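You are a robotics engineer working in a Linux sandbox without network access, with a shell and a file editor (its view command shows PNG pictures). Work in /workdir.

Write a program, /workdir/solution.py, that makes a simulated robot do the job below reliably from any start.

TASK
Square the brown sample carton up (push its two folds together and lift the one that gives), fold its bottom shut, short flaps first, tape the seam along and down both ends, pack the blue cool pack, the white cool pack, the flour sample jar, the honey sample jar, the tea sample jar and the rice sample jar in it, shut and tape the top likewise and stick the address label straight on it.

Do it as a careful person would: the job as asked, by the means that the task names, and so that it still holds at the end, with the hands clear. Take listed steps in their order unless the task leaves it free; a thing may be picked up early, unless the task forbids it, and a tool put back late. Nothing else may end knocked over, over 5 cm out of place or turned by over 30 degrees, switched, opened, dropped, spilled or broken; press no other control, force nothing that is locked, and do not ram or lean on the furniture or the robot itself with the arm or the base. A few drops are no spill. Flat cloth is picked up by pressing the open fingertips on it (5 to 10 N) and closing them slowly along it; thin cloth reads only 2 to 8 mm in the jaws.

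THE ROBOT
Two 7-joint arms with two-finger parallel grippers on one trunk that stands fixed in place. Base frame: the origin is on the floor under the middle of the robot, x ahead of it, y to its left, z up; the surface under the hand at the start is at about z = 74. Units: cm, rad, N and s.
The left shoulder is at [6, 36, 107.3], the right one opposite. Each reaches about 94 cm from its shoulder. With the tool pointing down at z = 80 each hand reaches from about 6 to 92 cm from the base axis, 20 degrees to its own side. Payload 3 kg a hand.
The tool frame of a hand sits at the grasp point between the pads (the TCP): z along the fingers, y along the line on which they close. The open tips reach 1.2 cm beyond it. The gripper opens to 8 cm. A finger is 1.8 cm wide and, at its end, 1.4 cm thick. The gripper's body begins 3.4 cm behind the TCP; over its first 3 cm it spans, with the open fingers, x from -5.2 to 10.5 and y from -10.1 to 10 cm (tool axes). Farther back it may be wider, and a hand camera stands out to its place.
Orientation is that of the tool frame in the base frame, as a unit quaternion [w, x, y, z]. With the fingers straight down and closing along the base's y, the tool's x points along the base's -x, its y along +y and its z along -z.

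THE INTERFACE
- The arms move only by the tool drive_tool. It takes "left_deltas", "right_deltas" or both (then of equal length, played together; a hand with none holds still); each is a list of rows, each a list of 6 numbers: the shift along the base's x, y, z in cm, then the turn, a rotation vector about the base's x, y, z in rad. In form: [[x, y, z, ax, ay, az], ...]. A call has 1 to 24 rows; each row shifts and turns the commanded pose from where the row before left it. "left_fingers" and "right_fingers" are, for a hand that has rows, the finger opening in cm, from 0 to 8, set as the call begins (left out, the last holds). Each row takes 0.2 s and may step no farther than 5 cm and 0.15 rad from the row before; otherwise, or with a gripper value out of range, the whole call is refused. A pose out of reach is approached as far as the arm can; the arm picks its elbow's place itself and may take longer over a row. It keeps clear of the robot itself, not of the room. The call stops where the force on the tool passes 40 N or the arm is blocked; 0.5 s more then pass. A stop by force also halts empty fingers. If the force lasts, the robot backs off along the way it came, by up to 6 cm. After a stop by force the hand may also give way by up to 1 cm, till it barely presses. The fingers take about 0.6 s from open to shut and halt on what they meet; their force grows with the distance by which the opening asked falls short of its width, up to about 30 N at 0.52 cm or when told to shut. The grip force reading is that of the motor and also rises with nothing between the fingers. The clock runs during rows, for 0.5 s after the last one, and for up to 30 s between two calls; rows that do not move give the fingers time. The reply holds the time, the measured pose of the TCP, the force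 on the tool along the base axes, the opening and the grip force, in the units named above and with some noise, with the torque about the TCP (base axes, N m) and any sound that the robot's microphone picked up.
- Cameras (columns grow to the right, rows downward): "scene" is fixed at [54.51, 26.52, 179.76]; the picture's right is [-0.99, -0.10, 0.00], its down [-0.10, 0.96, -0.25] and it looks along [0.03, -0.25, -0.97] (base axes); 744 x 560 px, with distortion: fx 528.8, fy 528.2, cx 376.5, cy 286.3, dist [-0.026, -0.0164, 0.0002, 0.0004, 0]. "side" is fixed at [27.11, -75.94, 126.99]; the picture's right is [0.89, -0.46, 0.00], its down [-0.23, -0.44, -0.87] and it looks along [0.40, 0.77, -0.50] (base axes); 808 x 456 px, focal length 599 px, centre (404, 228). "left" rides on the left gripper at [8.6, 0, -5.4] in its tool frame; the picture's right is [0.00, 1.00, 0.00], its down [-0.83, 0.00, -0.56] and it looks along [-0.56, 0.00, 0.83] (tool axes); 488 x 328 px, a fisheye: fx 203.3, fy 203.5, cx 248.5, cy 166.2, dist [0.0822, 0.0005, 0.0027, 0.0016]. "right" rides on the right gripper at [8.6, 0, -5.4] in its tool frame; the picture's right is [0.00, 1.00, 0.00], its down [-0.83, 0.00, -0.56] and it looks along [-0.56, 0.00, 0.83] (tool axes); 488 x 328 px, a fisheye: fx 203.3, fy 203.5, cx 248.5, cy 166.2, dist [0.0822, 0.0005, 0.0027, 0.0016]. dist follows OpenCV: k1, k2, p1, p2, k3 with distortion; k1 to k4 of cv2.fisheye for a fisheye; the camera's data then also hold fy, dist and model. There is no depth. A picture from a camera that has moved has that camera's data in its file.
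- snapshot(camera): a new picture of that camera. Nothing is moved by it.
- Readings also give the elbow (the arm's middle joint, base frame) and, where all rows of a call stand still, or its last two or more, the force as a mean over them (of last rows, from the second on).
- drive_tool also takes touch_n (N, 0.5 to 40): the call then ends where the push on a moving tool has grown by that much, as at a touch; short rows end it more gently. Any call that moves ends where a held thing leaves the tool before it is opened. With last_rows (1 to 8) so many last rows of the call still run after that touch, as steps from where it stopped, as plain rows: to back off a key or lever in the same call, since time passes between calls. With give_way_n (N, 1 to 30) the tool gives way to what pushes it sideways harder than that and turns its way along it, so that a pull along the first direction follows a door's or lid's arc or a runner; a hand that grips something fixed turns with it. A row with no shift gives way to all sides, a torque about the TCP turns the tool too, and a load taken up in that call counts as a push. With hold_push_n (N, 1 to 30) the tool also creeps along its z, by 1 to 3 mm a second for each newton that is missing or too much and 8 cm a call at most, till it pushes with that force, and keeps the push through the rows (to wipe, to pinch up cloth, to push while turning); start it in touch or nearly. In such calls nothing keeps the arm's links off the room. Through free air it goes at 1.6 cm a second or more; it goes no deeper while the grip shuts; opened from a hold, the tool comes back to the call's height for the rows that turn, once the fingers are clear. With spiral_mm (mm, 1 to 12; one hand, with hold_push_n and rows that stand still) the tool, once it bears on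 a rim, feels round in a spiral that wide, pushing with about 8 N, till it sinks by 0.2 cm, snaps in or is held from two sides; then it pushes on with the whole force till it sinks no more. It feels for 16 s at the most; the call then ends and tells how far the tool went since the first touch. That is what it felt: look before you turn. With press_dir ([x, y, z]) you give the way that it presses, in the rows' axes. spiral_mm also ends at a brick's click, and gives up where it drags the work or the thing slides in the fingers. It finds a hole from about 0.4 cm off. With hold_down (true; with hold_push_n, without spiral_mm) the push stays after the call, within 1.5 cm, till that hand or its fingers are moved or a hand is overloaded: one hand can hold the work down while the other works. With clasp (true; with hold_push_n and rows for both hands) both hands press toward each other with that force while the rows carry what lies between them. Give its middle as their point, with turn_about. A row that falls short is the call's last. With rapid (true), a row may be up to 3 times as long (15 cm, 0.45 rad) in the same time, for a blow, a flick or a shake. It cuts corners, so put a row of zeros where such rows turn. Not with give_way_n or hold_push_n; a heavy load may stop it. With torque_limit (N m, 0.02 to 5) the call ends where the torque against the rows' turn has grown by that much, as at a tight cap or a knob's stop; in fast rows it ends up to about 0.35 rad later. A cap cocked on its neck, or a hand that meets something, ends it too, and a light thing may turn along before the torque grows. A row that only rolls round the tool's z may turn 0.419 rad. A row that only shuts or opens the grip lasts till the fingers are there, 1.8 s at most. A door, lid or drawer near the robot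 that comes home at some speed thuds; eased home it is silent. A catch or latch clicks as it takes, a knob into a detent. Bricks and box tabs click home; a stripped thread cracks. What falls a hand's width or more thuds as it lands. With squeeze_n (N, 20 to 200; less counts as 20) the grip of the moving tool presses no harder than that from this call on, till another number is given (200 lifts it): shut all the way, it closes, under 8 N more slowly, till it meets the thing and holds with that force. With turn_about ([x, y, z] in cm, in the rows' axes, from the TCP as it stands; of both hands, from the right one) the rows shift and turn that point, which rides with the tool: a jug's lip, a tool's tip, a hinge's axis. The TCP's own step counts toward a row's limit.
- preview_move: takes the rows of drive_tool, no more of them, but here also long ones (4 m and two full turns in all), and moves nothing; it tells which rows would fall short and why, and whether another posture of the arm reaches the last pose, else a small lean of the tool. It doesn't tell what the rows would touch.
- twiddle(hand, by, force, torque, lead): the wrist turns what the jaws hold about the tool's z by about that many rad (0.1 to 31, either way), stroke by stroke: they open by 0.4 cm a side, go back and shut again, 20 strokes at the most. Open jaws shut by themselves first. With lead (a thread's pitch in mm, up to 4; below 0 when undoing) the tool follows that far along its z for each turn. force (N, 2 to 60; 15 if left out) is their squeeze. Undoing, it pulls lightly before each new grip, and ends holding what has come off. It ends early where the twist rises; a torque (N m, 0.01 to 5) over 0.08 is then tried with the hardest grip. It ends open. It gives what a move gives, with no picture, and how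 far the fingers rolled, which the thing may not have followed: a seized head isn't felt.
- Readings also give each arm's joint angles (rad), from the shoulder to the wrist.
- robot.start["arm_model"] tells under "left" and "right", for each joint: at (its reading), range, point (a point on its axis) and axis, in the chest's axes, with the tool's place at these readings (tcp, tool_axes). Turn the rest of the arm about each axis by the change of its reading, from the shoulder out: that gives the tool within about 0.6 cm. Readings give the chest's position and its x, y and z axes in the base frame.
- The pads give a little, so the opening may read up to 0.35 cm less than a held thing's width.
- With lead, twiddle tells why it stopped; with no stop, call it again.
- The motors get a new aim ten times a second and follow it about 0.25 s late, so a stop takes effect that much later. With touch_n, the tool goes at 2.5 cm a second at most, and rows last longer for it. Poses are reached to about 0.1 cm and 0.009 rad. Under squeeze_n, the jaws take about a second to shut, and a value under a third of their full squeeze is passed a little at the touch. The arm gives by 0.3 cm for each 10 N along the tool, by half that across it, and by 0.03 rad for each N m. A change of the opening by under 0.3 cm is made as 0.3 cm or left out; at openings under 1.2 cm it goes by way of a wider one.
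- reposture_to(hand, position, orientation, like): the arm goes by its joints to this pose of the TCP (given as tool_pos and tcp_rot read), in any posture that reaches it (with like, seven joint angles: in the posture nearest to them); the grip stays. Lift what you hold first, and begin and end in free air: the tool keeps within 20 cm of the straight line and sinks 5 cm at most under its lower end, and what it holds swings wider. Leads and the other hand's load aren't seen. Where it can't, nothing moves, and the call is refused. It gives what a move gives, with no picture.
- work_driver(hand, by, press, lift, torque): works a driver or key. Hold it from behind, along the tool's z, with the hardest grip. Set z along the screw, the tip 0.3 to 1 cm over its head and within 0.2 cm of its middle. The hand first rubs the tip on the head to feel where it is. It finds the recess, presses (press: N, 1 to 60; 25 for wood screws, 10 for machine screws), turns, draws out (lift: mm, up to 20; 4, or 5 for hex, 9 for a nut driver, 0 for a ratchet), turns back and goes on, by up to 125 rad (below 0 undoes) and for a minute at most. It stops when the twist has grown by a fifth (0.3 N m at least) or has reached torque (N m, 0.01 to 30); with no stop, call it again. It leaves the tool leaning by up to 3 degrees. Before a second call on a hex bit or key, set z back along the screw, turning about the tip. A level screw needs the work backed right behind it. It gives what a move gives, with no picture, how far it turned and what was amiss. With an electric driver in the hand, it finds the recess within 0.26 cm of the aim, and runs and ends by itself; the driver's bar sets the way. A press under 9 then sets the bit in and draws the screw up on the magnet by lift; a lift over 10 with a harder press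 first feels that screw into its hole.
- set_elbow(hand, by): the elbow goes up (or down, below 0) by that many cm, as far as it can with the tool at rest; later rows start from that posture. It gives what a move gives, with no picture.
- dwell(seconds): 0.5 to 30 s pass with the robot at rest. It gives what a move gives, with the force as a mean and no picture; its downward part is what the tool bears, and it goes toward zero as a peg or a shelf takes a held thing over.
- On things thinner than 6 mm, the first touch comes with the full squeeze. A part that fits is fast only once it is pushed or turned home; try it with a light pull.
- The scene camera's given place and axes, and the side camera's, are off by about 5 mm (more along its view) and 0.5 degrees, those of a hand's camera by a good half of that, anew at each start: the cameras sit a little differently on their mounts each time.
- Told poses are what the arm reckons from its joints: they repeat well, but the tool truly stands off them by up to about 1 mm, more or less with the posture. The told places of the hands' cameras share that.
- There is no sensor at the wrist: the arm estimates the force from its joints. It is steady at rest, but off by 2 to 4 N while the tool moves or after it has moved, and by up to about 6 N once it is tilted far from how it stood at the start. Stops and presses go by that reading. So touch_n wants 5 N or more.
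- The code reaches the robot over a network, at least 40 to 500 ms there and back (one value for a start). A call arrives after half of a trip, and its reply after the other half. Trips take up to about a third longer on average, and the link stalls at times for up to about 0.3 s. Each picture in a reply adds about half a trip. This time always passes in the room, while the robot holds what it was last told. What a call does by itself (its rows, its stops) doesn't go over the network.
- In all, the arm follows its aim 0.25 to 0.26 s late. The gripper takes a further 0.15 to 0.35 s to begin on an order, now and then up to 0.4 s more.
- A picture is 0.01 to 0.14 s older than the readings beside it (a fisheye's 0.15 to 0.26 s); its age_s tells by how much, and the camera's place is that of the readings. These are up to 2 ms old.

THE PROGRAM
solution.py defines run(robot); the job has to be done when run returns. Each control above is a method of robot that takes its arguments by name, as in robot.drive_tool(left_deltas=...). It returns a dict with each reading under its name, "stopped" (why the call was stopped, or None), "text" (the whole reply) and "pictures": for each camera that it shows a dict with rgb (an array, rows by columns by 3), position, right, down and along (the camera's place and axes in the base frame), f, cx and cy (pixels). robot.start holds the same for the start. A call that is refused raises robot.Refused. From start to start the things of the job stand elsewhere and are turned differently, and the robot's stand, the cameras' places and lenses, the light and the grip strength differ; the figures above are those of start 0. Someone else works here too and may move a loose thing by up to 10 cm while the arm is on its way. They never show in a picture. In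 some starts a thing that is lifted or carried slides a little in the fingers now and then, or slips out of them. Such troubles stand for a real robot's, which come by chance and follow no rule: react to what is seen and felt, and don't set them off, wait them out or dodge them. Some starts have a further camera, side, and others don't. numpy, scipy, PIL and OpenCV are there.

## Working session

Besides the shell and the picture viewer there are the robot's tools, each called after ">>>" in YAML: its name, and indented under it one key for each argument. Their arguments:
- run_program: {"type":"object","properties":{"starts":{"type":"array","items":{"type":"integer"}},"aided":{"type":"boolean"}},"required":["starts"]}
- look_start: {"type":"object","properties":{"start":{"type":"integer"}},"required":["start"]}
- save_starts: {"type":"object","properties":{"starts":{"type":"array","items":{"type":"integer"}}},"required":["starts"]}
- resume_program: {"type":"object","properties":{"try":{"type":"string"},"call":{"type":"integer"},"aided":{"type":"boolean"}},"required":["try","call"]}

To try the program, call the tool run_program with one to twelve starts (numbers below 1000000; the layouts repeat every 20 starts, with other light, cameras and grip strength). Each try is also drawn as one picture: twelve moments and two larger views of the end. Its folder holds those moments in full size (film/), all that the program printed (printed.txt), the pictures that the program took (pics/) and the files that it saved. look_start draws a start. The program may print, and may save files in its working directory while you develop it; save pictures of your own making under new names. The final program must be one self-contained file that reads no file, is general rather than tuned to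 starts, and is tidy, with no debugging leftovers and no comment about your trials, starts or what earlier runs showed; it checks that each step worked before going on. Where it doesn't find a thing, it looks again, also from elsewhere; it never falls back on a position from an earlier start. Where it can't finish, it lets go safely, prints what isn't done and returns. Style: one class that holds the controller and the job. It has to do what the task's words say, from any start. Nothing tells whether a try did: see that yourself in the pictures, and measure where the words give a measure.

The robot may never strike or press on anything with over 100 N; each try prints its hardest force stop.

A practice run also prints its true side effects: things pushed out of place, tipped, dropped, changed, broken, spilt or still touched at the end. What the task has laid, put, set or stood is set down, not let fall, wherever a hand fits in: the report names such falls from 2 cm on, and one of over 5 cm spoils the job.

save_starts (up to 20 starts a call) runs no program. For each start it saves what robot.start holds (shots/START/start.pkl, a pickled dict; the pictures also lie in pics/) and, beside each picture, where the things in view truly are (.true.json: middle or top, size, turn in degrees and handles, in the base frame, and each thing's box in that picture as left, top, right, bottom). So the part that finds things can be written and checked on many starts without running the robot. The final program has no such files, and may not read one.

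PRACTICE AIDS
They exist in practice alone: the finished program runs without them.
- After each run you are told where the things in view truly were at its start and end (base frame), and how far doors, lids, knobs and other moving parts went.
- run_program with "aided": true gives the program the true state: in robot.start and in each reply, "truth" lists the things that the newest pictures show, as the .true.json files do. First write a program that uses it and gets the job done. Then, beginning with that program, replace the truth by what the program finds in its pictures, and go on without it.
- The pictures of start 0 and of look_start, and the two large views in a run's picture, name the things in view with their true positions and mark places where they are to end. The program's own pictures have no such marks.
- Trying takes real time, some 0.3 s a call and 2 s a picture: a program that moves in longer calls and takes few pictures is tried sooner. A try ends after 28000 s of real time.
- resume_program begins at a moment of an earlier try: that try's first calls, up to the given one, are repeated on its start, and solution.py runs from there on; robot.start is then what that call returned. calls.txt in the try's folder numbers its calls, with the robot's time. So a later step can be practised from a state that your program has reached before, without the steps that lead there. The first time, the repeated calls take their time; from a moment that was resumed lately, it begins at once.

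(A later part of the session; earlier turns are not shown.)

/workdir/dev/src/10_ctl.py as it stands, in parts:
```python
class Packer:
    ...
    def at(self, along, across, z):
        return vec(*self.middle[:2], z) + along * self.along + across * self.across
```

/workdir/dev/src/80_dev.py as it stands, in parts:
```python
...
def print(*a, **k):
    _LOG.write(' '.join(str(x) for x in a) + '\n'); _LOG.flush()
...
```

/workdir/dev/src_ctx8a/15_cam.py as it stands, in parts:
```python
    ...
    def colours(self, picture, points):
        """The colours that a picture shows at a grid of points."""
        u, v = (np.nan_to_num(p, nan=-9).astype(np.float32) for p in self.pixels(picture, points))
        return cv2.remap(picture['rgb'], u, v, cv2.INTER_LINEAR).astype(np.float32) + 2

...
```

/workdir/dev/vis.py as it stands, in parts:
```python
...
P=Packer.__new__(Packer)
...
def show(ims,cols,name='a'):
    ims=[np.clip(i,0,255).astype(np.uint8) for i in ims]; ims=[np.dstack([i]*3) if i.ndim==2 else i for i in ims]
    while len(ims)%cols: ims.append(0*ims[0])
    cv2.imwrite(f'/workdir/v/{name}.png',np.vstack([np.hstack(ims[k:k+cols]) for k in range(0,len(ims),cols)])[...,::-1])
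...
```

>>> run_program:
  starts: [8,10,11]
  aided: true

```text
start 8: the program ran to its end; ended at 1167 s after 597 calls; force stops 0; side effects: none; picture: runs/057_start8/film.png
truly, at the start (base frame, cm): brown sample carton middle [56.0, -2.4, 74.2], turned -74.0 degrees; blue cool pack middle [47.9, 17.7, 75.2], turned 35.0 degrees; brown sample carton inside top [51.7, -3.6, 82.8], turned -74.0 degrees; white cool pack middle [56.0, 32.0, 75.2], turned -94.0 degrees; flour sample jar middle [71.2, 33.1, 76.0], turned -133.0 degrees; honey sample jar middle [59.3, 19.8, 76.0], turned 86.0 degrees; tea sample jar middle [47.0, 32.5, 76.0], turned 23.0 degrees; rice sample jar middle [53.3, 40.5, 76.0], turned -62.0 degrees; address label middle [71.5, 16.5, 81.5], turned -65.0 degrees; brown sample carton back wall middle [60.6, -18.7, 75.2], turned to 178.0 degrees (shut 90.0, open 0.0); brown sample carton back top flap middle [69.6, -16.2, 75.2], turned to 0.0 degrees (shut 90.0, open 0.0); brown sample carton right wall middle [61.6, -22.1, 74.5], turned to 2.0 degrees (shut 90.0, open 0.0); brown sample carton back bottom flap middle [51.6, -21.3, 75.2], turned to 0.0 degrees (shut 90.0, open 0.0); brown sample carton front top flap middle [65.0, 0.2, 74.2], turned to 0.0 degrees (shut 90.0, open 0.0); brown sample carton left wall middle [55.0, 1.0, 74.9], turned to 2.0 degrees (shut 90.0, open 0.0); brown sample carton left top flap middle [63.6, 3.4, 74.9], turned to 0.0 degrees (shut 90.0, open 0.0)
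truly, at the end (base frame, cm): brown sample carton middle [53.8, -12.0, 79.2], turned 20.0 degrees; address label middle [56.0, -15.8, 84.5], turned -69.0 degrees; brown sample carton left top flap middle [49.6, -22.7, 83.9], turned to 89.9 degrees (shut 90.0, open 0.0); brown sample carton back top flap middle [58.8, -24.0, 84.3], turned to 89.8 degrees (shut 90.0, open 0.0); red tape gun middle [63.9, -41.2, 76.9], turned 30.0 degrees; brown sample carton back wall middle [60.3, -28.1, 79.2], turned to 91.4 degrees (shut 90.0, open 0.0); brown sample carton left wall middle [45.6, -24.3, 79.2], turned to 88.6 degrees (shut 90.0, open 0.0); brown sample carton front top flap middle [55.3, -16.0, 84.3], turned to 90.1 degrees (shut 90.0, open 0.0); label feeder middle [73.8, 17.6, 77.7], turned -65.0 degrees; brown sample carton right top flap middle [64.5, -17.4, 83.9], turned to 89.9 degrees (shut 90.0, open 0.0); brown sample carton back bottom flap middle [58.8, -24.0, 74.2], turned to 90.0 degrees (shut 90.0, open 0.0)
truly, parts that move: brown sample carton back wall turns from 90 (shut) to 0 (open) degrees: 178 at the start, 46.4 to 178 on the way, 91.4 at the end; brown sample carton back top flap turns from 90 (shut) to 0 (open) degrees: 0 at the start, -6.7 to 90.3 on the way, 89.8 at the end; brown sample carton right wall turns from 90 (shut) to 0 (open) degrees: 2 at the start, 2 to 133.6 on the way, 88.6 at the end; brown sample carton back bottom flap turns from 90 (shut) to 0 (open) degrees: 0 at the start, -0.2 to 90.3 on the way, 90 at the end; brown sample carton front top flap turns from 90 (shut) to 0 (open) degrees: 0 at the start, -0.8 to 90.3 on the way, 90.1 at the end; brown sample carton left wall turns from 90 (shut) to 0 (open) degrees: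 2 at the start, 2 to 133.6 on the way, 88.6 at the end; brown sample carton left top flap turns from 90 (shut) to 0 (open) degrees: 0 at the start, -1.5 to 117.1 on the way, 89.9 at the end; brown sample carton right bottom flap turns from 90 (shut) to 0 (open) degrees: -0 at the start, -0 to 146.5 on the way, 89.7 at the end

start 10: the program ran to its end; ended at 1168 s after 638 calls; force stops 1, the hardest at 40 N; side effects: none; picture: runs/057_start10/film.png
truly, at the start (base frame, cm): blue cool pack middle [42.1, 32.5, 75.2], turned 62.0 degrees; brown sample carton inside top [56.6, -2.3, 82.8], turned -97.0 degrees; white cool pack middle [57.5, 37.9, 75.2], turned 21.0 degrees; flour sample jar middle [38.2, 15.4, 76.0], turned -163.0 degrees; honey sample jar middle [41.3, 24.0, 76.0], turned 158.0 degrees; tea sample jar middle [38.4, 3.3, 76.0], turned 17.0 degrees; rice sample jar middle [58.4, 23.1, 76.0], turned -74.0 degrees; address label middle [67.0, 21.5, 81.5], turned -90.0 degrees; brown sample carton back wall middle [58.9, -19.7, 75.2], turned to 178.0 degrees (shut 90.0, open 0.0); brown sample carton back bottom flap middle [49.6, -18.6, 75.2], turned to 0.0 degrees (shut 90.0, open 0.0); brown sample carton right wall middle [58.4, -23.2, 74.5], turned to 2.0 degrees (shut 90.0, open 0.0); brown sample carton left wall middle [61.4, 0.6, 74.9], turned to 2.0 degrees (shut 90.0, open 0.0); brown sample carton front bottom flap middle [51.7, -1.7, 74.2], turned to 0.0 degrees (shut 90.0, open 0.0); brown sample carton right bottom flap middle [49.5, -22.1, 74.5], turned to -0.0 degrees (shut 90.0, open 0.0); brown sample carton back top flap middle [68.2, -20.9, 75.2], turned to 0.0 degrees (shut 90.0, open 0.0);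 brown sample carton left bottom flap middle [52.5, 1.7, 74.9], turned to 0.0 degrees (shut 90.0, open 0.0)
truly, at the end (base frame, cm): brown sample carton middle [53.7, -12.1, 79.2], turned 21.0 degrees; white cool pack middle [59.4, -4.2, 76.5], turned -122.0 degrees; address label middle [55.1, -15.9, 84.5], turned -70.0 degrees; red tape gun middle [56.0, -47.4, 76.9], turned 8.0 degrees; brown sample carton left top flap middle [49.6, -22.7, 83.9], turned to 89.9 degrees (shut 90.0, open 0.0); brown sample carton back top flap middle [58.8, -24.1, 84.3], turned to 89.9 degrees (shut 90.0, open 0.0); brown sample carton back wall middle [60.3, -28.1, 79.2], turned to 92.1 degrees (shut 90.0, open 0.0); brown sample carton left wall middle [45.6, -24.4, 79.2], turned to 87.9 degrees (shut 90.0, open 0.0); label feeder middle [69.6, 21.5, 77.7], turned -90.0 degrees; brown sample carton front top flap middle [55.2, -16.1, 84.3], turned to 90.1 degrees (shut 90.0, open 0.0); brown sample carton right top flap middle [64.4, -17.5, 83.9], turned to 89.9 degrees (shut 90.0, open 0.0)
truly, parts that move: brown sample carton back wall turns from 90 (shut) to 0 (open) degrees: 178 at the start, 49.1 to 178 on the way, 92.1 at the end; brown sample carton back bottom flap turns from 90 (shut) to 0 (open) degrees: 0 at the start, -0.2 to 90.3 on the way, 90 at the end; brown sample carton right wall turns from 90 (shut) to 0 (open) degrees: 2 at the start, 2 to 130.9 on the way, 87.9 at the end; brown sample carton left wall turns from 90 (shut) to 0 (open) degrees: 2 at the start, 2 to 126.7 on the way, 87.9 at the end; brown sample carton front bottom flap turns from 90 (shut) to 0 (open) degrees: 0 at the start, 0 to 90.3 on the way, 90 at the end; brown sample carton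 right bottom flap turns from 90 (shut) to 0 (open) degrees: -0 at the start, -0 to 145.7 on the way, 89.7 at the end; brown sample carton back top flap turns from 90 (shut) to 0 (open) degrees: 0 at the start, -7.1 to 90.3 on the way, 89.9 at the end; brown sample carton left bottom flap turns from 90 (shut) to 0 (open) degrees: 0 at the start, 0 to 146.7 on the way, 89.7 at the end

start 11: the program ran to its end; ended at 1044 s after 551 calls; force stops 0; side effects: none; picture: runs/057_start11/film.png
truly, at the start (base frame, cm): brown sample carton middle [54.0, -6.9, 74.2], turned -89.0 degrees; blue cool pack middle [45.4, 40.4, 75.2], turned -150.0 degrees; brown sample carton inside top [49.5, -7.0, 82.8], turned -89.0 degrees; white cool pack middle [62.3, 34.3, 75.2], turned -65.0 degrees; flour sample jar middle [35.4, 3.8, 76.0], turned -161.0 degrees; honey sample jar middle [38.6, 15.9, 76.0], turned -65.0 degrees; tea sample jar middle [48.3, 11.6, 76.0], turned -144.0 degrees; rice sample jar middle [49.7, 21.3, 76.0], turned 166.0 degrees; address label middle [63.5, 20.4, 81.5], turned -88.0 degrees; brown sample carton left bottom flap middle [44.9, -3.6, 74.9], turned to 0.0 degrees (shut 90.0, open 0.0); brown sample carton front bottom flap middle [44.6, -7.1, 74.2], turned to 0.0 degrees (shut 90.0, open 0.0); brown sample carton left wall middle [53.9, -3.4, 74.9], turned to 2.0 degrees (shut 90.0, open 0.0); label feeder middle [66.1, 20.5, 77.7], turned -88.0 degrees; brown sample carton back bottom flap middle [44.9, -24.1, 75.2], turned to 0.0 degrees (shut 90.0, open 0.0); brown sample carton left top flap middle [62.9, -3.3, 74.9], turned to 0.0 degrees (shut 90.0, open 0.0); brown sample carton back wall middle [54.3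, -23.9, 75.2], turned to 178.0 degrees (shut 90.0, open 0.0)
truly, at the end (base frame, cm): brown sample carton middle [54.0, -12.0, 79.2], turned 21.0 degrees; address label middle [55.7, -16.3, 84.5], turned -71.0 degrees; red tape gun middle [58.6, -43.3, 76.9], turned 28.0 degrees; brown sample carton left top flap middle [49.8, -22.9, 83.9], turned to 89.9 degrees (shut 90.0, open 0.0); brown sample carton back top flap middle [58.8, -24.1, 84.3], turned to 89.9 degrees (shut 90.0, open 0.0); label feeder middle [66.1, 20.5, 77.7], turned -88.0 degrees; brown sample carton back wall middle [60.3, -28.2, 79.2], turned to 90.7 degrees (shut 90.0, open 0.0); brown sample carton left wall middle [45.8, -24.5, 79.2], turned to 89.3 degrees (shut 90.0, open 0.0); brown sample carton front top flap middle [55.5, -16.1, 84.3], turned to 90.1 degrees (shut 90.0, open 0.0); brown sample carton right top flap middle [64.5, -17.3, 83.9], turned to 89.9 degrees (shut 90.0, open 0.0)
truly, parts that move: brown sample carton left bottom flap turns from 90 (shut) to 0 (open) degrees: 0 at the start, 0 to 143.5 on the way, 89.7 at the end; brown sample carton front bottom flap turns from 90 (shut) to 0 (open) degrees: 0 at the start, 0 to 90.3 on the way, 90 at the end; brown sample carton left wall turns from 90 (shut) to 0 (open) degrees: 2 at the start, 2 to 133.4 on the way, 89.3 at the end; brown sample carton back bottom flap turns from 90 (shut) to 0 (open) degrees: 0 at the start, -0.2 to 90.3 on the way, 90 at the end; brown sample carton left top flap turns from 90 (shut) to 0 (open) degrees: 0 at the start, -1.5 to 117 on the way, 89.9 at the end; brown sample carton back wall turns from 90 (shut) to 0 (open) degrees: 178 at the start, 46.6 to 178 on the way, 90.7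 at the end; brown sample carton right bottom flap turns from 90 (shut) to 0 (open) degrees: -0 at the start, -0 to 146.9 on the way, 89.7 at the end; brown sample carton right wall turns from 90 (shut) to 0 (open) degrees: 2 at the start, 2 to 133.4 on the way, 89.3 at the end
```

```bash
cd /workdir/dev; ./sm 3; echo; ./sm 3 'note carton|note short' | grep -E "##|note (carton|short)"
```

```text
## 057_start10 last rub maxoff 0.8
   blue  note spot white pack 0.58 [ 57.9 37.2 118.5] err [ 0.4 -0.7 7.5] BAD
   blue  MOVED blue pack [42.1 32.5 75.2] -> [55.3 -0.7 75.2] yaw 90.0 tilt 0
   [261] 467s blue L[54.9,-6.2,99.9] F[-1,0,-1] w0.5 | ~thud | stopped in row 8 (left hand): the held thing left the tool
   Mishap: stopped in row 8 (left hand): the held thing left the tool
   white  MOVED white pack [57.5 37.9 75.2] -> [59. -6.7 76.8] yaw 5.0 tilt 90
   [333] 598s white L[55.2,-11.0,100.0] F[0,-1,-1] w0.5 | ~thud | stopped in row 9 (left hand): the held thing left the tool
   Mishap: stopped in row 9 (left hand): the held thing left the tool
   white  note spot white pack 0.48 [ 87.6 2.3 157.8] err [ 28.8 9.1 -40.2] BAD
   flour  MOVED flour jar [38.2 15.4 76. ] -> [40.2 14.2 76.1] yaw -163.0 tilt 0
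   flour  MOVED flour jar [40.2 14.2 76.1] -> [46.4 10.6 76. ] yaw -170.0 tilt 0
   flour  MOVED flour jar [46.4 10.6 76. ] -> [ 50.2 -17.2 76.7] yaw -169.0 tilt 10
   [459] 835s top L[52.1,-9.7,88.2] F[0,-1,32] w0.3g38 ft=62 lt=94 rt=94
   [461] 846s top L[52.1,-9.8,88.2] F[-3,-3,35] w0.3g38 R[58.3,-19.8,103.7] F[0,1,3] w8.0 ft=62 rt=87
   [580] 1046s label L[62.2,21.3,83.8] F[-1,0,1] w0.0g38 ft=90 kt=90 lt=90 | stopped in row 4 (left hand): the force on the tool passed its limit at 40 N (the readings are f
   Mishap: stopped in row 4 (left hand): the force on the tool passed its limit at 40 N (the readings are from after the stop)
## 057_start11 last rub maxoff 0.5
   tape    note gauge [ 0.01 -1.81 -0.09] -0.09511535806921234
   white  MOVED white pack [62.3 34.3 75.2] -> [63.4 40.1 75.2] yaw -65.0 tilt 0
   flour  MOVED flour jar [35.4 3.8 76. ] -> [ 49.6 -17.3 76.7] yaw -159.0 tilt 10
## 057_start8 last rub maxoff 0.5
   tea  MOVED tea jar [47. 32.5 76. ] -> [49.7 17. 76. ] yaw 25.0 tilt 0
   [344] 661s tea L[51.8,14.3,87.0] F[0,0,0] w2.4 | ~thud | stopped in row 7 (left hand): the held thing left the tool
   Mishap: stopped in row 7 (left hand): the held thing left the tool
   rice  MOVED rice jar [53.3 40.5 76. ] -> [53.4 29.1 76. ] yaw -63.0 tilt 0
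   [387] 745s rice L[53.7,25.8,87.0] F[0,-1,0] w0.0g21 | stopped in row 6 (left hand): the held thing left the tool
   Mishap: stopped in row 6 (left hand): the held thing left the tool

## 057_start10 last rub maxoff 0.8
   square  note carton 0.61 [ 0.36 -0.53 0.5 ] [array([ 0.29, -0.58, 1.11]), array([ 0.44, -0.48, -0.11])] true [-4.1 0.6 0. ]
   standc  note carton 0.62 [-0.15 0.09 -0.08] [array([ 0.1 , 0.05, -0.2 ]), array([-0.39, 0.13, 0.03])] true [ 0. -0.1 -1. ]
   bottom  note short [-0.1 -5. 5.2] [-1.4 3.3 5.4]
   tape  note carton 0.66 [ 0.44 -0.06 0.85] [array([ 0.17, -0.13, 0.84]), array([0.72, 0.01, 0.86])] true [ 0.6 -0.1 1. ]
   place  note carton 0.62 [ 0.02 -0.2 0.95] [array([-0.17, -0.3 , 0.42]), array([ 0.21, -0.11, 1.48])] true [ 0. -0.6 0. ]
   blue  note carton 0.61 [ 0. -0.17 0.79] [array([-0.2 , -0.16, 0.26]), array([ 0.21, -0.19, 1.33])] true [ 0. -0.6 0. ]
   white  note carton 0.66 [ 0.11 -0.46 1.34] [array([-0.1 , -0.51, 0.94]), array([ 0.32, -0.41, 1.74])] true [ 0. -0.8 0. ]
   top  note short [ 1.2 -3.3 4.3] [0.6 1.8 6.8]
   tape2  note carton 0.69 [0.27 0.07 0.66] [array([0.04, 0.06, 0.62]), array([0.51, 0.08, 0.7 ])] true [-0.1 -0.2 0. ]
   label  note carton 0.68 [0.25 0.06 0.71] [array([0.02, 0.04, 0.66]), array([0.48, 0.08, 0.75])] true [-0.1 -0.2 0. ]
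   rub  note carton 0.59 [-0.04 0.02 0.75] [array([-0.29, 0.03, 0.96]), array([0.2 , 0.01, 0.55])] true [-0.3 -0.2 1. ]
## 057_start11 last rub maxoff 0.5
   square  note carton 0.49 [ 0.47 0.17 -0.35] [array([ 0.18, -0.05, -0.22]), array([ 0.77, 0.38, -0.47])] true [-4.1 -0.6 0. ]
   standc  note carton 0.48 [-0.15 0.45 -0.4 ] [array([-0.04, 0.25, -0.69]), array([-0.27, 0.64, -0.11])] true [-0.2 0. 0. ]
   bottom  note short [ 3.1 -2.7 4.9] [-1. 1.1 4.4]
   tape  note carton 0.51 [ 0.31 -0.28 -0.56] [array([ 0.11, -0.46, -0.68]), array([ 0.51, -0.1 , -0.44])] true [ 0.4 -0.4 0. ]
   place  note carton 0.43 [-0.24 0.38 0.69] [array([-0.58, 0.22, 0.04]), array([0.1 , 0.54, 1.34])] true [ 0. -0.2 0. ]
   top  note short [2.6 1.3 5.1] [ 0.9 -0.6 6.6]
   tape2  note carton 0.54 [0.22 0.05 1.09] [array([-0.01, -0.03, 0.94]), array([0.45, 0.14, 1.24])] true [ 0.1 -0.1 1. ]
   rub  note carton 0.53 [0.15 0.01 0.88] [array([-0.09, -0.11, 0.98]), array([0.38, 0.14, 0.78])] true [ 0.1 -0.1 1. ]
## 057_start8 last rub maxoff 0.5
   square  note carton 0.46 [0.44 0.36 0.39] [array([-0.12, 0.34, 0.62]), array([1. , 0.38, 0.16])] true [-4.1 -0.6 0. ]
   standc  note carton 0.44 [-0.07 0.48 0.05] [array([-0.49, 0.52, 0.27]), array([ 0.34, 0.45, -0.16])] true [0. 0. 0.]
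   bottom  note short [ 0.8 -1.5 4.8] [0.8 3.6 4.1]
   tape  note carton 0.49 [ 0.54 -0.11 -0.27] [array([ 0.21, -0.19, -0.35]), array([ 0.87, -0.03, -0.18])] true [ 0.6 -0.1 0. ]
   place  note carton 0.44 [-0.02 0.46 1.22] [array([-0.66, 0.48, 0.83]), array([0.62, 0.45, 1.6 ])] true [-0.1 -0.2 0. ]
   tea  note carton 0.48 [0.16 0.13 1.36] [array([-0.43, 0.15, 0.63]), array([0.74, 0.12, 2.09])] true [ 0. -0.2 0. ]
   rice  note carton 0.47 [0.13 0.06 1.48] [array([-0.48, 0.08, 0.71]), array([0.74, 0.03, 2.24])] true [ 0. -0.2 0. ]
   top  note short [2. 0.4 6.1] [-0.6 -0.2 5. ]
   tape2  note carton 0.45 [0.72 0.14 1.13] [array([-0.05, 0.11, 1.11]), array([1.48, 0.17, 1.14])] true [ 0. -0.1 0. ]
   rub  note carton 0.49 [0.19 0.06 1.46] [array([-0.14, 0.18, 1.59]), array([ 0.51, -0.06, 1.33])] true [-0.1 -0.1 0. ]
```

View /workdir/runs/057_start10/film.png

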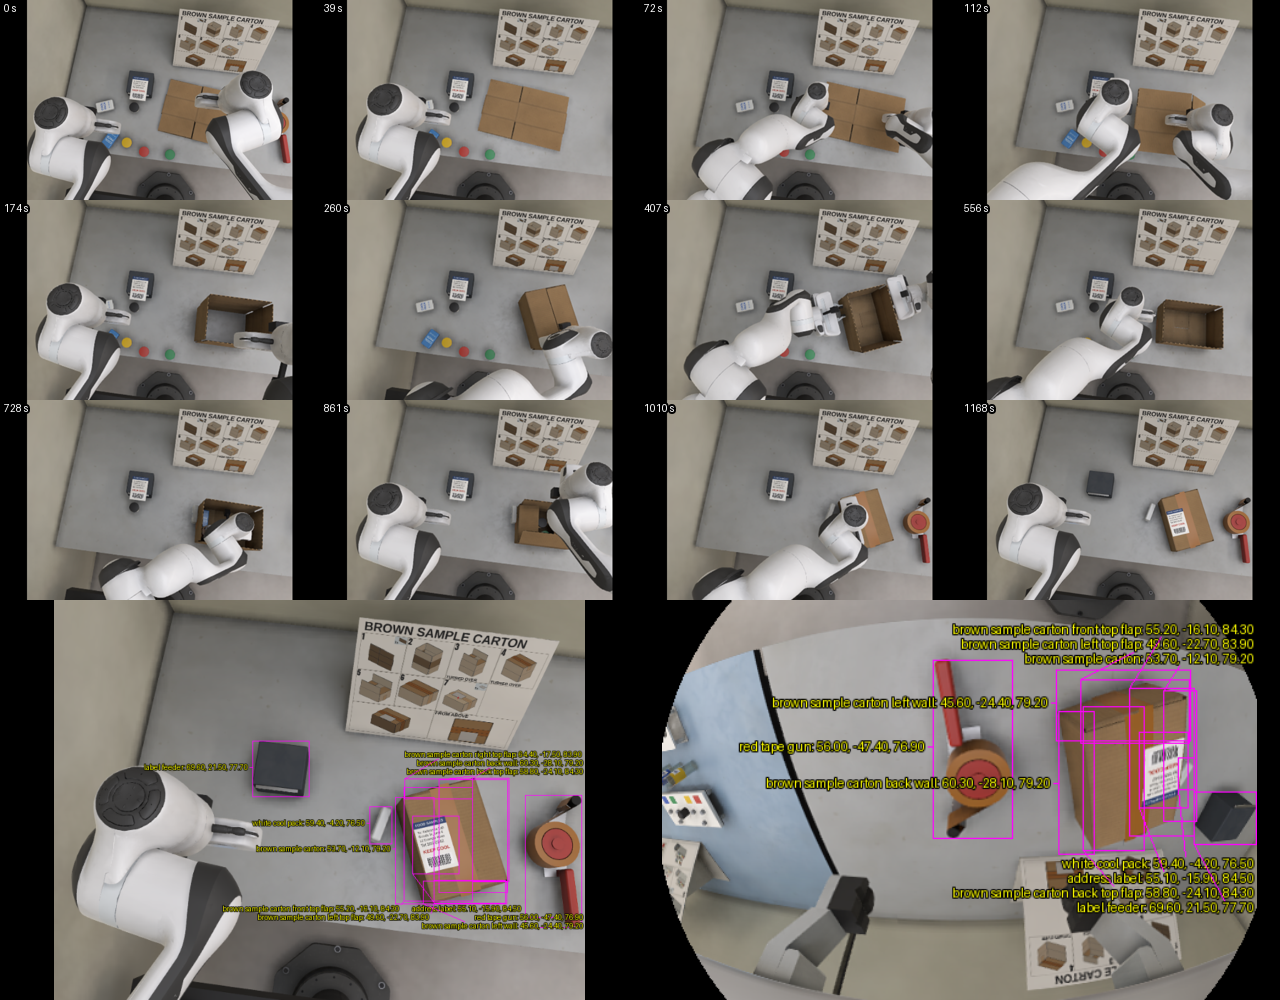

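```bash
cd /workdir/runs; grep -B3 -A2 -n "held thing left" */log.txt | grep -E "held thing|MOVED" | sed -E 's/ (fb|kb|lb|rb|lw)=[0-9]+//g; s/C\[[^ ]*//; s/stopped in //; s/the held thing left the tool.*//' | grep -v Mishap | cut -c1-190; echo; ../dev/lf 057_start10 label 200 | head -40
```

```text
037_start9/log.txt:109:[241] 451s pack L[53.4,-7.0,99.9] F[0,0,3] w0.0  | ~thud | row 8 (left hand): 
037_start9/log.txt:110:TROUBLE row 8 (left hand): 
047_start2/log.txt:218:[182] 389s pack L[49.7,20.8,93.3] F[0,1,-2] w0.0  | ~thud | row 5 (left hand): 
047_start2/log.txt:219:TROUBLE row 5 (left hand): 
052_start6/log.txt-27-   MOVED red tape gun [ 48.2 -53.3  76.9] -> [ 48.1 -52.6  76.9] yaw -3.0 tilt 0
052_start6/log.txt:28:[20] 29s park R[43.0,-54.4,80.0] F[2,0,0] w0.0g22  | row 3 (right hand): 
054_start10/log.txt-332-   MOVED white cool pack [57.5 37.9 75.2] -> [58.7 -2.5 75.3] yaw -45.0 tilt 178
054_start10/log.txt:333:[277] 460s pack L[62.9,-7.3,107.6] F[-1,-4,1] w0.0g23 R[47.9,-48.3,109.9] F[0,-1,0] w5.0  | ~thud | stopped (left hand): 
054_start3/log.txt-162-   MOVED red tape gun [ 57.3 -64.4  76.9] -> [ 55.4 -65.7  76.9] yaw -2.0 tilt 0
054_start3/log.txt:163:[130] 232s gun R[53.3,-66.0,90.1] F[0,-1,-2] w0.0g18  | row 4 (right hand): 
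054_start8/log.txt-29-   MOVED red tape gun [ 64.1 -41.5  76.9] -> [ 63.7 -44.7  76.9] yaw 32.0 tilt 0
054_start8/log.txt:30:[22] 33s park R[59.7,-55.2,79.9] F[0,-1,-1] w0.0g22  | row 4 (right hand): 
054_start8/log.txt:31:TROUBLE row 4 (right hand): 
057_start10/log.txt-303-   MOVED blue cool pack [42.1 32.5 75.2] -> [55.3 -0.7 75.2] yaw 90.0 tilt 0
057_start10/log.txt:304:[261] 467s blue L[54.9,-6.2,99.9] F[-1,0,-1] w0.5  | ~thud | row 8 (left hand): 
057_start10/log.txt-392-   MOVED white cool pack [57.5 37.9 75.2] -> [59.  -6.7 76.8] yaw 5.0 tilt 90
057_start10/log.txt:393:[333] 598s white L[55.2,-11.0,100.0] F[0,-1,-1] w0.5  | ~thud | row 9 (left hand): 
057_start8/log.txt-420-   MOVED tea sample jar [47.  32.5 76. ] -> [49.7 17.  76. ] yaw 25.0 tilt 0
057_start8/log.txt:421:[344] 661s tea L[51.8,14.3,87.0] F[0,0,0] w2.4  | ~thud | row 7 (left hand): 
057_start8/log.txt-470-   MOVED rice sample jar [53.3 40.5 76. ] -> [53.4 29.1 76. ] yaw -63.0 tilt 0
057_start8/log.txt:471:[387] 745s rice L[53.7,25.8,87.0] F[0,-1,0] w0.0g21  | row 6 (left hand): 

== label at call 573 qL [ 0.2 -0.4  0.   2.4  0.   1.1  0.2] qR [-0.3 -0.4 -0.   2.4 -0.   1.1 -0.3]
574 L[61.7,22.2,106.0] F[-1,-2,0] w8.0 R[48.0,-48.0,110.0] F[0,1,1] w8.0 C[53.9,-12.0,79.2]y20t90 ft=90 kt=90 lt=90
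575 L[62.0,22.0,102.0] F[-2,-2,-1] w8.0 C[53.9,-12.0,79.2]y20t90 ft=90 kt=90 lt=90
   note spot label 0.58 [66.4 21.3  0.1] err [ 0.2 -0.2  0.1] 
577 L[58.5,21.2,97.4] F[1,-1,2] w8.0 R[48.0,-48.0,110.0] F[-2,1,1] w8.0 C[53.9,-12.0,79.2]y20t90 ft=90 kt=90 lt=90
578 L[60.1,21.2,84.0] F[-2,-2,1] w4.0 C[53.9,-12.0,79.2]y20t90 ft=90 kt=90 lt=90
579 L[62.5,21.3,82.2] F[-3,-1,1] w4.0 C[53.9,-12.0,79.2]y20t90 ft=90 kt=90 lt=90
580 L[62.2,21.3,83.8] F[-1,0,1] w0.0g38 C[53.9,-12.0,79.2]y20t90 ft=90 kt=90 lt=90 | stopped in row 4 (left hand): the force on the tool passed its limit at 40 N (the readings are from after the stop)
Mishap: stopped in row 4 (left hand): the force on the tool passed its limit at 40 N (the readings are from after the stop)
581 L[62.2,21.3,83.8] F[-1,0,1] w0.0g38 R[48.0,-48.0,110.0] F[-1,0,0] w8.0 C[53.9,-12.0,79.2]y20t90 ft=90 kt=90 lt=90
   MOVED address label [67.  21.5 81.5] -> [67.1 21.5 82.1] yaw -90.0 tilt 5
582 L[62.3,21.3,83.7] F[-2,-2,2] w2.5 C[53.9,-12.0,79.2]y20t90 ft=90 kt=90 lt=90
   MOVED address label [67.1 21.5 82.1] -> [67.1 21.5 81.5] yaw -90.0 tilt 0
583 L[59.9,21.2,85.5] F[0,-1,0] w2.5 C[53.9,-12.0,79.2]y20t90 ft=90 kt=90 lt=90
584 L[59.9,21.3,105.9] F[-1,-2,0] w2.5 C[53.9,-12.0,79.2]y20t90 ft=90 kt=90 lt=90
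585 R[48.0,-47.9,110.0] F[-1,1,2] w8.0 C[53.9,-12.0,79.2]y20t90 ft=90 kt=90 lt=90
586 R[48.0,-47.9,113.0] F[0,0,0] w8.0 C[53.9,-12.0,79.2]y20t90 ft=90 kt=90 lt=90
587 R[48.0,-47.9,113.0] F[0,0,0] w8.0 C[53.9,-12.0,79.2]y20t90 ft=90 kt=90 lt=90
588 L[59.9,21.4,109.9] F[-1,-1,0] w2.5 R[48.0,-47.9,113.0] F[-1,1,0] w8.0 C[53.9,-12.0,79.2]y20t90 ft=90 kt=90 lt=90
589 L[48.0,27.9,110.0] F[-1,-1,-1] w2.5 R[48.0,-47.9,113.0] F[-3,2,0] w8.0 C[53.9,-12.0,79.2]y20t90 ft=90 kt=90 lt=90
590 L[48.0,28.0,110.0] F[0,0,-1] w2.5 R[48.0,-48.0,110.0] F[0,1,3] w8.0 C[53.9,-12.0,79.2]y20t90 ft=90 kt=90 lt=90
591 L[48.0,28.0,110.0] F[-1,-2,-2] w2.5 R[48.0,-20.0,110.6] F[-1,2,2] w8.0 C[53.9,-12.0,79.2]y20t90 ft=90 kt=90 lt=90 rt=90
592 R[48.0,-20.0,110.6] F[-1,2,2] w8.0 C[53.9,-12.0,79.2]y20t90 ft=90 kt=90 lt=90 rt=90
594 L[48.0,28.0,110.0] F[-1,-1,0] w2.5 R[66.0,-20.0,110.6] F[-1,0,1] w8.0 C[53.9,-12.0,79.2]y20t90 ft=90 kt=90 lt=90 rt=90
595 R[66.0,-20.1,110.6] F[-1,0,1] w8.0 C[53.9,-12.0,79.2]y20t90 ft=90 kt=90 lt=90 rt=90
   note carton 0.68 [0.25 0.06 0.71] [array([0.02, 0.04, 0.66]), array([0.48, 0.08, 0.75])] true [-0.1 -0.2  0. ]
597 L[48.0,28.0,110.0] F[0,-1,0] w2.5 R[48.0,-48.0,110.0] F[0,1,1] w8.0 C[53.9,-12.0,79.2]y20t90 ft=90 kt=90 lt=90
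598 L[62.4,21.2,106.0] F[-1,-1,-1] w2.5 R[48.0,-48.1,110.0] F[1,0,1] w8.0 C[53.9,-12.0,79.2]y20t90 ft=90 kt=90 lt=90
599 L[62.4,21.3,102.1] F[0,-1,-1] w8.0 C[53.9,-12.0,79.2]y20t90 ft=90 kt=90 lt=90
   note spot label 0.61 [66.5 21.2  0.2] err [ 0.2 -0.3  0.2] 
601 L[58.6,21.2,97.3] F[0,-3,2] w8.0 R[48.0,-48.0,110.0] F[0,0,1] w8.0 C[53.9,-12.0,79.2]y20t90 ft=90 kt=90 lt=90
602 L[60.1,21.2,84.1] F[-1,-2,0] w4.0 C[53.9,-12.0,79.2]y20t90 ft=90 kt=90 lt=90
603 L[62.5,21.1,82.2] F[-3,0,1] w4.0 C[53.9,-12.0,79.2]y20t90 ft=90 kt=90 lt=90 rt=90
604 L[62.7,21.2,83.8] F[1,-4,3] w0.0g38 C[53.9,-12.0,79.2]y20t90 ft=90 kt=90 lt=90 rt=90
605 L[61.5,21.2,85.6] F[-1,-2,0] w0.0g38 C[53.9,-12.0,79.2]y20t90 ft=90 kt=90 lt=90
606 L[56.5,21.2,100.7] F[-1,-2,-1] w0.0g38 C[53.9,-12.0,79.2]y20t90 ft=90 kt=90 lt=90
608 L[54.7,-16.4,94.5] F[-1,-3,2] w0.0g38 C[53.9,-12.0,79.2]y20t90 ft=90 kt=90 lt=90 rt=90
609 L[51.2,-17.6,88.1] F[-1,-2,3] w0.0g38 C[53.9,-12.0,79.2]y20t90 ft=90 kt=90 lt=90 rt=90
   MOVED address label [67.1 21.5 81.5] -> [ 55.5 -15.7  86. ] yaw -70.0 tilt 11
610 L[51.2,-17.6,88.1] F[0,-2,2] w1.5 C[53.7,-12.1,79.2]y21t90 ft=90 kt=90 lt=90 rt=90
```

```bash
cd /workdir/dev
cat zf.py vis.py; ls ../runs/057_start11/*.pkl | grep -v state | xargs -n1 basename | tr '\n' ' '
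```

```text
import sys,cv2,glob,numpy as np,pickle
# zf.py RUN scale crop names...  (film frames or pkl snapshots)
d=sorted(glob.glob('/workdir/runs/'+sys.argv[1]+'*'))[-1]; sc=float(sys.argv[2]); crop=None if sys.argv[3]=='-' else list(map(int,sys.argv[3].split(','))); cols=int(sys.argv[4])
ims=[]
for n in sys.argv[5:]:
    for f in sorted(glob.glob(f'{d}/{n}*.pkl') or glob.glob(f'{d}/film/{n}_*')):
        im=pickle.load(open(f,'rb'))['pic']['rgb'][...,::-1] if f.endswith('pkl') else cv2.imread(f)
        if crop: im=im[crop[1]:crop[3],crop[0]:crop[2]]
        im=cv2.resize(np.ascontiguousarray(im),None,fx=sc,fy=sc,interpolation=cv2.INTER_AREA if sc<1 else cv2.INTER_CUBIC)
        cv2.putText(im,f.split('/')[-1][:-4],(3,14),0,.5,(0,255,255),1); ims.append(im)
h=max(i.shape[0] for i in ims); w=max(i.shape[1] for i in ims)
W=np.zeros((h*((len(ims)+cols-1)//cols),w*cols,3),np.uint8)
for k,i in enumerate(ims): W[k//cols*h:k//cols*h+i.shape[0],k%cols*w:k%cols*w+i.shape[1]]=i
cv2.imwrite('/workdir/v/a.png',W); print(len(ims),W.shape)
import glob,pickle,json,numpy as np,cv2,time
exec(''.join(open(f).read() for f in sorted(glob.glob('/workdir/dev/src/*.py')) if int(f.split('/')[-1][:2])<80))
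np.set_printoptions(precision=2,suppress=True,linewidth=200)
P=Packer.__new__(Packer)
def shot(i):
    st=pickle.load(open(f'/workdir/shots/{i}/start.pkl','rb')); T={}
    for f in glob.glob(f'/workdir/shots/{i}/pics/*.true.json'):
        for t in json.load(open(f))['things']: T[t['name']]=t
    return st['pictures'],T
def show(ims,cols,name='a'):
    ims=[np.clip(i,0,255).astype(np.uint8) for i in ims]; ims=[np.dstack([i]*3) if i.ndim==2 else i for i in ims]
    while len(ims)%cols: ims.append(0*ims[0])
    cv2.imwrite(f'/workdir/v/{name}.png',np.vstack([np.hstack(ims[k:k+cols]) for k in range(0,len(ims),cols)])[...,::-1])
def pk(run):
    out=[pickle.load(open(f,'rb')) for f in sorted(glob.glob(f'/workdir/runs/{run}/[0-9]*.pkl'))]; T={}
    for d in out:
        for t in d['truth'] or []: T[t['name']]=t
    return out,T
def cim(ch,sc=.5): return cv2.resize((ch['rgb']*150*ch['seen'][...,None])[::-1,::-1].astype(np.float32),None,fx=sc,fy=sc,interpolation=cv2.INTER_AREA)
005_survey_left.pkl 006_survey_right.pkl 008_survey_left.pkl 009_survey_right.pkl 014_park_right.pkl 018_park_right.pkl 027_park_right.pkl 031_square_right.pkl 044_square_right.pkl 094_square_right.pkl 097_square_right.pkl 112_standc_right.pkl 115_standc_right.pkl 137_tape_right.pkl 141_tape_right.pkl 154_tape_right.pkl 163_tape_right.pkl 185_tape_right.pkl 208_tape_right.pkl 214_tape_right.pkl 217_tape_right.pkl 246_place_right.pkl 249_place_right.pkl 253_blue_left.pkl 274_white_left.pkl 289_white_left.pkl 310_flour_left.pkl 331_honey_left.pkl 351_tea_left.pkl 366_rice_left.pkl 382_contents_right.pkl 422_tape2_right.pkl 426_tape2_right.pkl 439_tape2_right.pkl 457_tape2_right.pkl 477_tape2_right.pkl 501_tape2_right.pkl 507_tape2_right.pkl 510_tape2_right.pkl 514_label_left.pkl 521_label_left.pkl 546_rub_right.pkl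 549_rub_right.pkl 551_end_side.pkl 
```

```bash
cd /workdir/dev; python3 zf.py 057_start11 1 - 3 214 217 382 507 510 521 546 549 246
```

```text
9 (984, 1464, 3)
```

View /workdir/v/a.png

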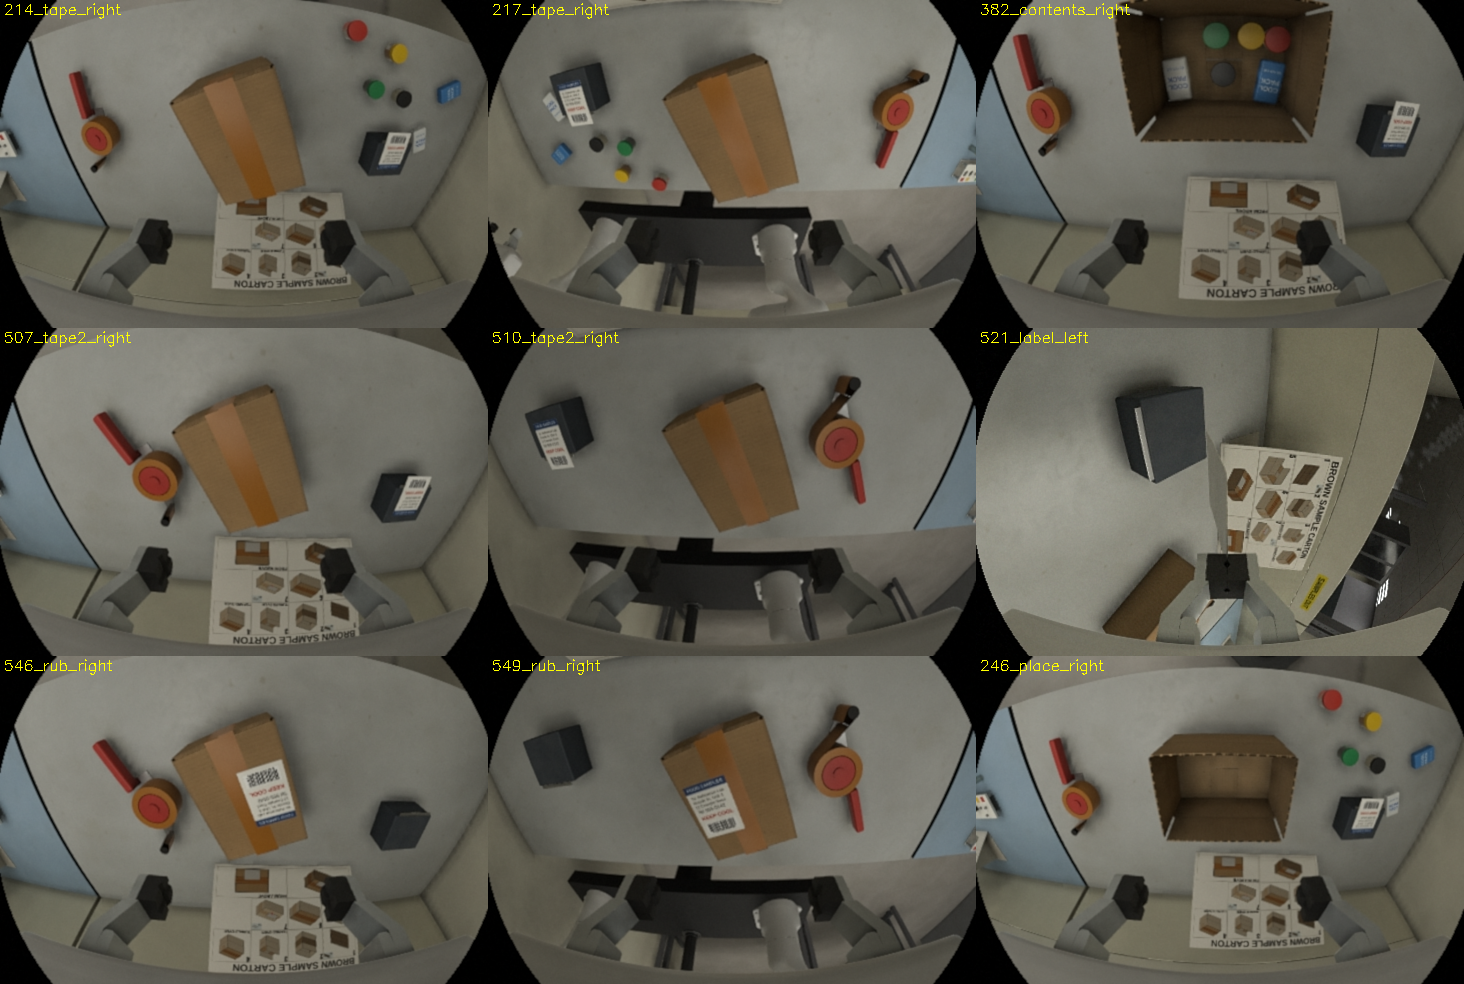

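```bash
cd /workdir/dev; cat > v6.py <<'E'
from vis import *
import sys
ims=[]
for run in sorted(glob.glob('/workdir/runs/'+sys.argv[1]+'*')):
  for st in ('tape','tape2','rub'):
    fs=sorted(glob.glob(f'{run}/*_{st}_right.pkl'))[-2:]
    row=[]; out=[]
    for f,end in zip(fs,(-1,1)):
        d=pickle.load(open(f,'rb')); P.middle,P.yaw,P.level=d['box']; pic=d['pic']
        a,c=np.meshgrid(np.arange(-22,22,.2),np.arange(-9,9,.2),indexing='ij')
        over=np.clip(abs(a)-12.4,0,None)
        pts=P.at(0,0,P.level)+np.clip(a,-12.4,12.4)[...,None]*P.along+c[...,None]*P.across-over[...,None]*Z
        rgb=P.colours(pic,pts); row.append(rgb)
        red=(rgb[...,0]-rgb[...,1])/rgb.sum(2)
        g=lambda lo,hi:(np.median(red[(end*a>lo)&(end*a<hi)&(abs(c)<1.2)])/np.median(red[(end*a>lo)&(end*a<hi)&(abs(c)>4)&(abs(c)<7)]))
        out+=[round(g(lo,lo+2),2) for lo in (0,3,6,9,13,15,17,19)]
    print(run[-8:],st,np.array(out))
    ims.append(np.hstack(row)*1.3)
show(ims,9 if len(ims)>=9 else len(ims))
E
python3 v6.py 057
```

```text
_start10 tape [1.87 1.58 1.37 1.38 1.45 1.46 1.29 1.14 1.63 1.76 1.91 2.08 2.03 1.63 1.27 1.24]
_start10 tape2 [1.92 1.65 1.41 1.38 1.41 1.31 1.25 1.27 1.57 1.72 1.93 2.1  2.15 2.01 1.97 1.68]
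_start10 rub [1.92 3.08 1.42 1.38 1.45 1.49 1.36 1.26 3.18 3.5  1.94 2.08 1.91 1.83 1.52 1.26]
_start11 tape [1.84 1.57 1.33 1.26 1.38 1.44 1.42 1.34 1.49 1.61 1.76 2.02 1.93 1.67 1.52 1.34]
_start11 tape2 [1.91 1.62 1.37 1.27 1.3  1.2  1.09 1.05 1.44 1.53 1.77 2.02 1.95 1.75 1.39 1.1 ]
_start11 rub [0.74 1.1  1.35 1.27 1.29 1.15 1.09 1.06 1.24 1.39 1.78 1.99 1.92 1.7  1.39 1.17]
7_start8 tape [2.04 1.78 1.59 1.53 1.01 0.96 0.96 1.   1.78 1.88 2.   2.2  2.27 2.   1.71 1.36]
7_start8 tape2 [2.07 1.85 1.63 1.59 1.42 1.37 1.39 1.44 1.77 1.82 2.04 2.2  2.13 1.98 1.76 1.56]
7_start8 rub [2.07 3.83 1.64 1.58 1.52 1.41 1.35 1.46 1.25 2.88 2.02 2.24 2.09 1.95 1.68 1.47]
```

View /workdir/v/a.png

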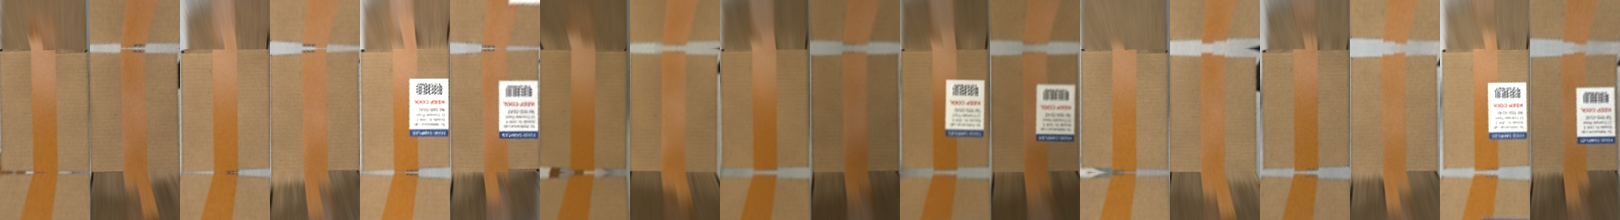

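```bash
cd /workdir/dev; ls ../runs/057_start8/*_tape_right.pkl | tail -2; python3 zf.py 057_start8 3 150,20,340,220 4 $(ls ../runs/057_start8/*_tape_right.pkl | tail -2 | xargs -n1 basename | cut -c1-3); ./lf 057_start8 tape 170 | sed -n 38,75p
```

```text
../runs/057_start8/216_tape_right.pkl
../runs/057_start8/219_tape_right.pkl
2 (600, 2280, 3)
   note far 0.90 top 1.06
169 R[63.7,-17.3,113.0] F[1,1,3] w2.2g28 C[54.6,-12.1,87.6]y-160t90 G[-4.7,1.8,-0.1]t90 | ~rip,rip
170 L[49.4,-22.7,94.8] F[2,0,0] w6.0 C[54.6,-11.9,87.6]y-160t90 G[-4.7,1.8,-0.1]t90 | ~rip
171 L[54.4,-12.8,94.7] F[1,-2,2] w7.9 C[54.6,-11.9,87.6]y-160t90 G[-4.7,1.8,-0.0]t90 lw=89
172 L[54.4,-12.8,94.3] F[1,-1,1] w7.9 C[54.6,-11.9,87.6]y-160t90 G[-4.7,1.8,-0.1]t90
173 L[54.4,-12.8,94.2] F[0,-1,5] w8.0 C[54.6,-12.0,87.6]y-160t90 G[-4.7,1.8,-0.1]t90
174 L[54.4,-12.8,94.2] F[-1,-1,9] w8.0 C[54.6,-12.0,87.6]y-160t90 G[-4.7,1.8,-0.0]t90
175 L[54.4,-12.9,94.2] F[-1,0,11] w8.0 C[54.6,-12.0,87.6]y-160t90 G[-4.7,1.8,-0.0]t90
176 L[54.4,-12.9,94.2] F[-1,-2,12] w8.0 C[54.6,-12.0,87.6]y-160t90 G[-4.7,1.8,-0.0]t90
177 L[54.4,-12.9,94.2] F[0,-1,14] w8.0 C[54.6,-12.0,87.6]y-160t90 G[-4.7,1.8,-0.0]t90
178 L[54.4,-12.9,94.2] F[-2,-1,16] w8.0 C[54.6,-12.0,87.6]y-160t90 G[-4.7,1.7,0.0]t90
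179 L[54.4,-12.9,94.2] F[-1,0,17] w8.0 C[54.6,-12.0,87.6]y-160t90 G[-4.7,1.7,0.0]t90
180 R[53.6,-21.1,112.8] F[2,0,8] w2.2g28 C[54.6,-12.1,87.6]y-160t90 G[-4.7,1.7,0.0]t90 | ~rip
181 R[42.6,-25.0,110.3] F[1,-1,3] w2.3g28 C[54.6,-12.1,87.6]y-160t90 G[-4.5,2.0,-0.0]t90 | ~rip
182 R[33.7,-28.2,107.8] F[1,0,4] w2.3g28 C[54.6,-12.1,87.6]y-160t90 G[-4.5,2.0,-0.0]t90 | ~rip,rip
183 R[32.2,-28.8,107.8] F[1,-1,-5] w2.2g28 C[54.6,-12.1,87.6]y-160t90 G[-4.6,1.7,-0.1]t90
184 R[31.0,-29.2,106.5] F[0,0,-4] w2.2g28 C[54.6,-12.1,87.6]y-160t90 G[-4.7,1.7,-0.1]t90
   note gauge [-0.01 -1.07 -0.33] -0.13
186 R[31.3,-29.1,106.5] F[1,0,-4] w2.2g28 C[54.6,-12.1,87.6]y-160t90 G[-4.7,1.7,-0.1]t90
187 R[31.6,-29.0,106.6] F[0,0,-5] w2.2g28 C[54.6,-12.1,87.6]y-160t90 G[-4.7,1.8,-0.0]t90
188 R[31.8,-28.8,106.6] F[0,-2,-5] w2.2g28 C[54.6,-12.1,87.6]y-160t90 G[-4.6,1.7,-0.0]t90
189 R[32.1,-28.8,106.5] F[1,-2,-5] w2.2g28 C[54.6,-12.1,87.6]y-160t90 G[-4.7,1.7,-0.1]t90
190 R[32.4,-28.6,106.5] F[1,-1,-5] w2.2g28 C[54.6,-12.1,87.6]y-160t90 G[-4.7,1.7,-0.1]t90
191 R[32.6,-28.6,106.6] F[0,-1,-5] w2.2g28 C[54.6,-12.1,87.6]y-160t90 G[-4.7,1.7,-0.1]t90
192 R[32.8,-28.5,106.6] F[0,-1,-4] w2.2g28 C[54.6,-12.1,87.6]y-160t90 G[-4.6,1.7,-0.1]t90
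193 R[33.0,-28.4,106.5] F[0,0,-4] w2.2g28 C[54.7,-12.1,87.6]y-160t90 G[-4.7,1.7,-0.0]t90
194 R[33.3,-28.4,106.5] F[-3,-2,-5] w2.2g29 C[54.7,-12.1,87.6]y-160t90 G[-4.7,1.6,-0.1]t90
   note near 0.88
195 R[33.5,-28.2,106.6] F[-4,-2,-4] w2.2g28 C[54.7,-12.1,87.6]y-160t90 G[-4.7,1.6,-0.1]t90
196 R[33.5,-28.2,104.8] F[-1,0,-4] w2.2g28 C[54.7,-12.1,87.6]y-160t90 G[-4.7,1.6,-0.0]t90
197 R[33.5,-28.2,103.3] F[-2,0,-3] w2.2g29 C[54.7,-12.1,87.6]y-160t90 G[-4.7,1.6,-0.1]t90
198 R[33.5,-28.3,101.8] F[-3,-1,-5] w2.2g28 C[54.7,-12.1,87.6]y-160t90 G[-4.8,1.6,-0.1]t90
199 R[35.6,-27.5,103.4] F[-5,-1,-3] w2.2g28 C[54.7,-12.1,87.6]y-160t90 G[-4.7,1.6,-0.2]t90 | ~snap
200 R[31.0,-29.2,113.9] F[1,0,-4] w2.2g28 C[54.7,-12.1,87.6]y-160t90 G[-4.8,1.6,-0.1]t90
201 R[42.8,-44.1,114.0] F[0,1,-3] w2.2g28 C[54.7,-12.1,87.6]y-160t90 G[-4.7,1.6,-0.1]t90
202 L[54.4,-12.8,96.1] F[2,0,0] w7.9 C[54.6,-12.0,87.6]y-160t90 G[-4.7,1.5,-0.1]t90 lw=89
203 R[58.1,-65.8,85.0] F[-1,2,-3] w2.2g28 C[54.6,-12.0,87.6]y-160t90 G[-4.7,1.7,0.1]t1 lw=89
204 R[58.2,-65.9,77.1] F[1,0,1] w2.2g28 C[54.6,-12.0,87.6]y-160t90 G[-4.7,1.7,0.1]t0 lw=89
```

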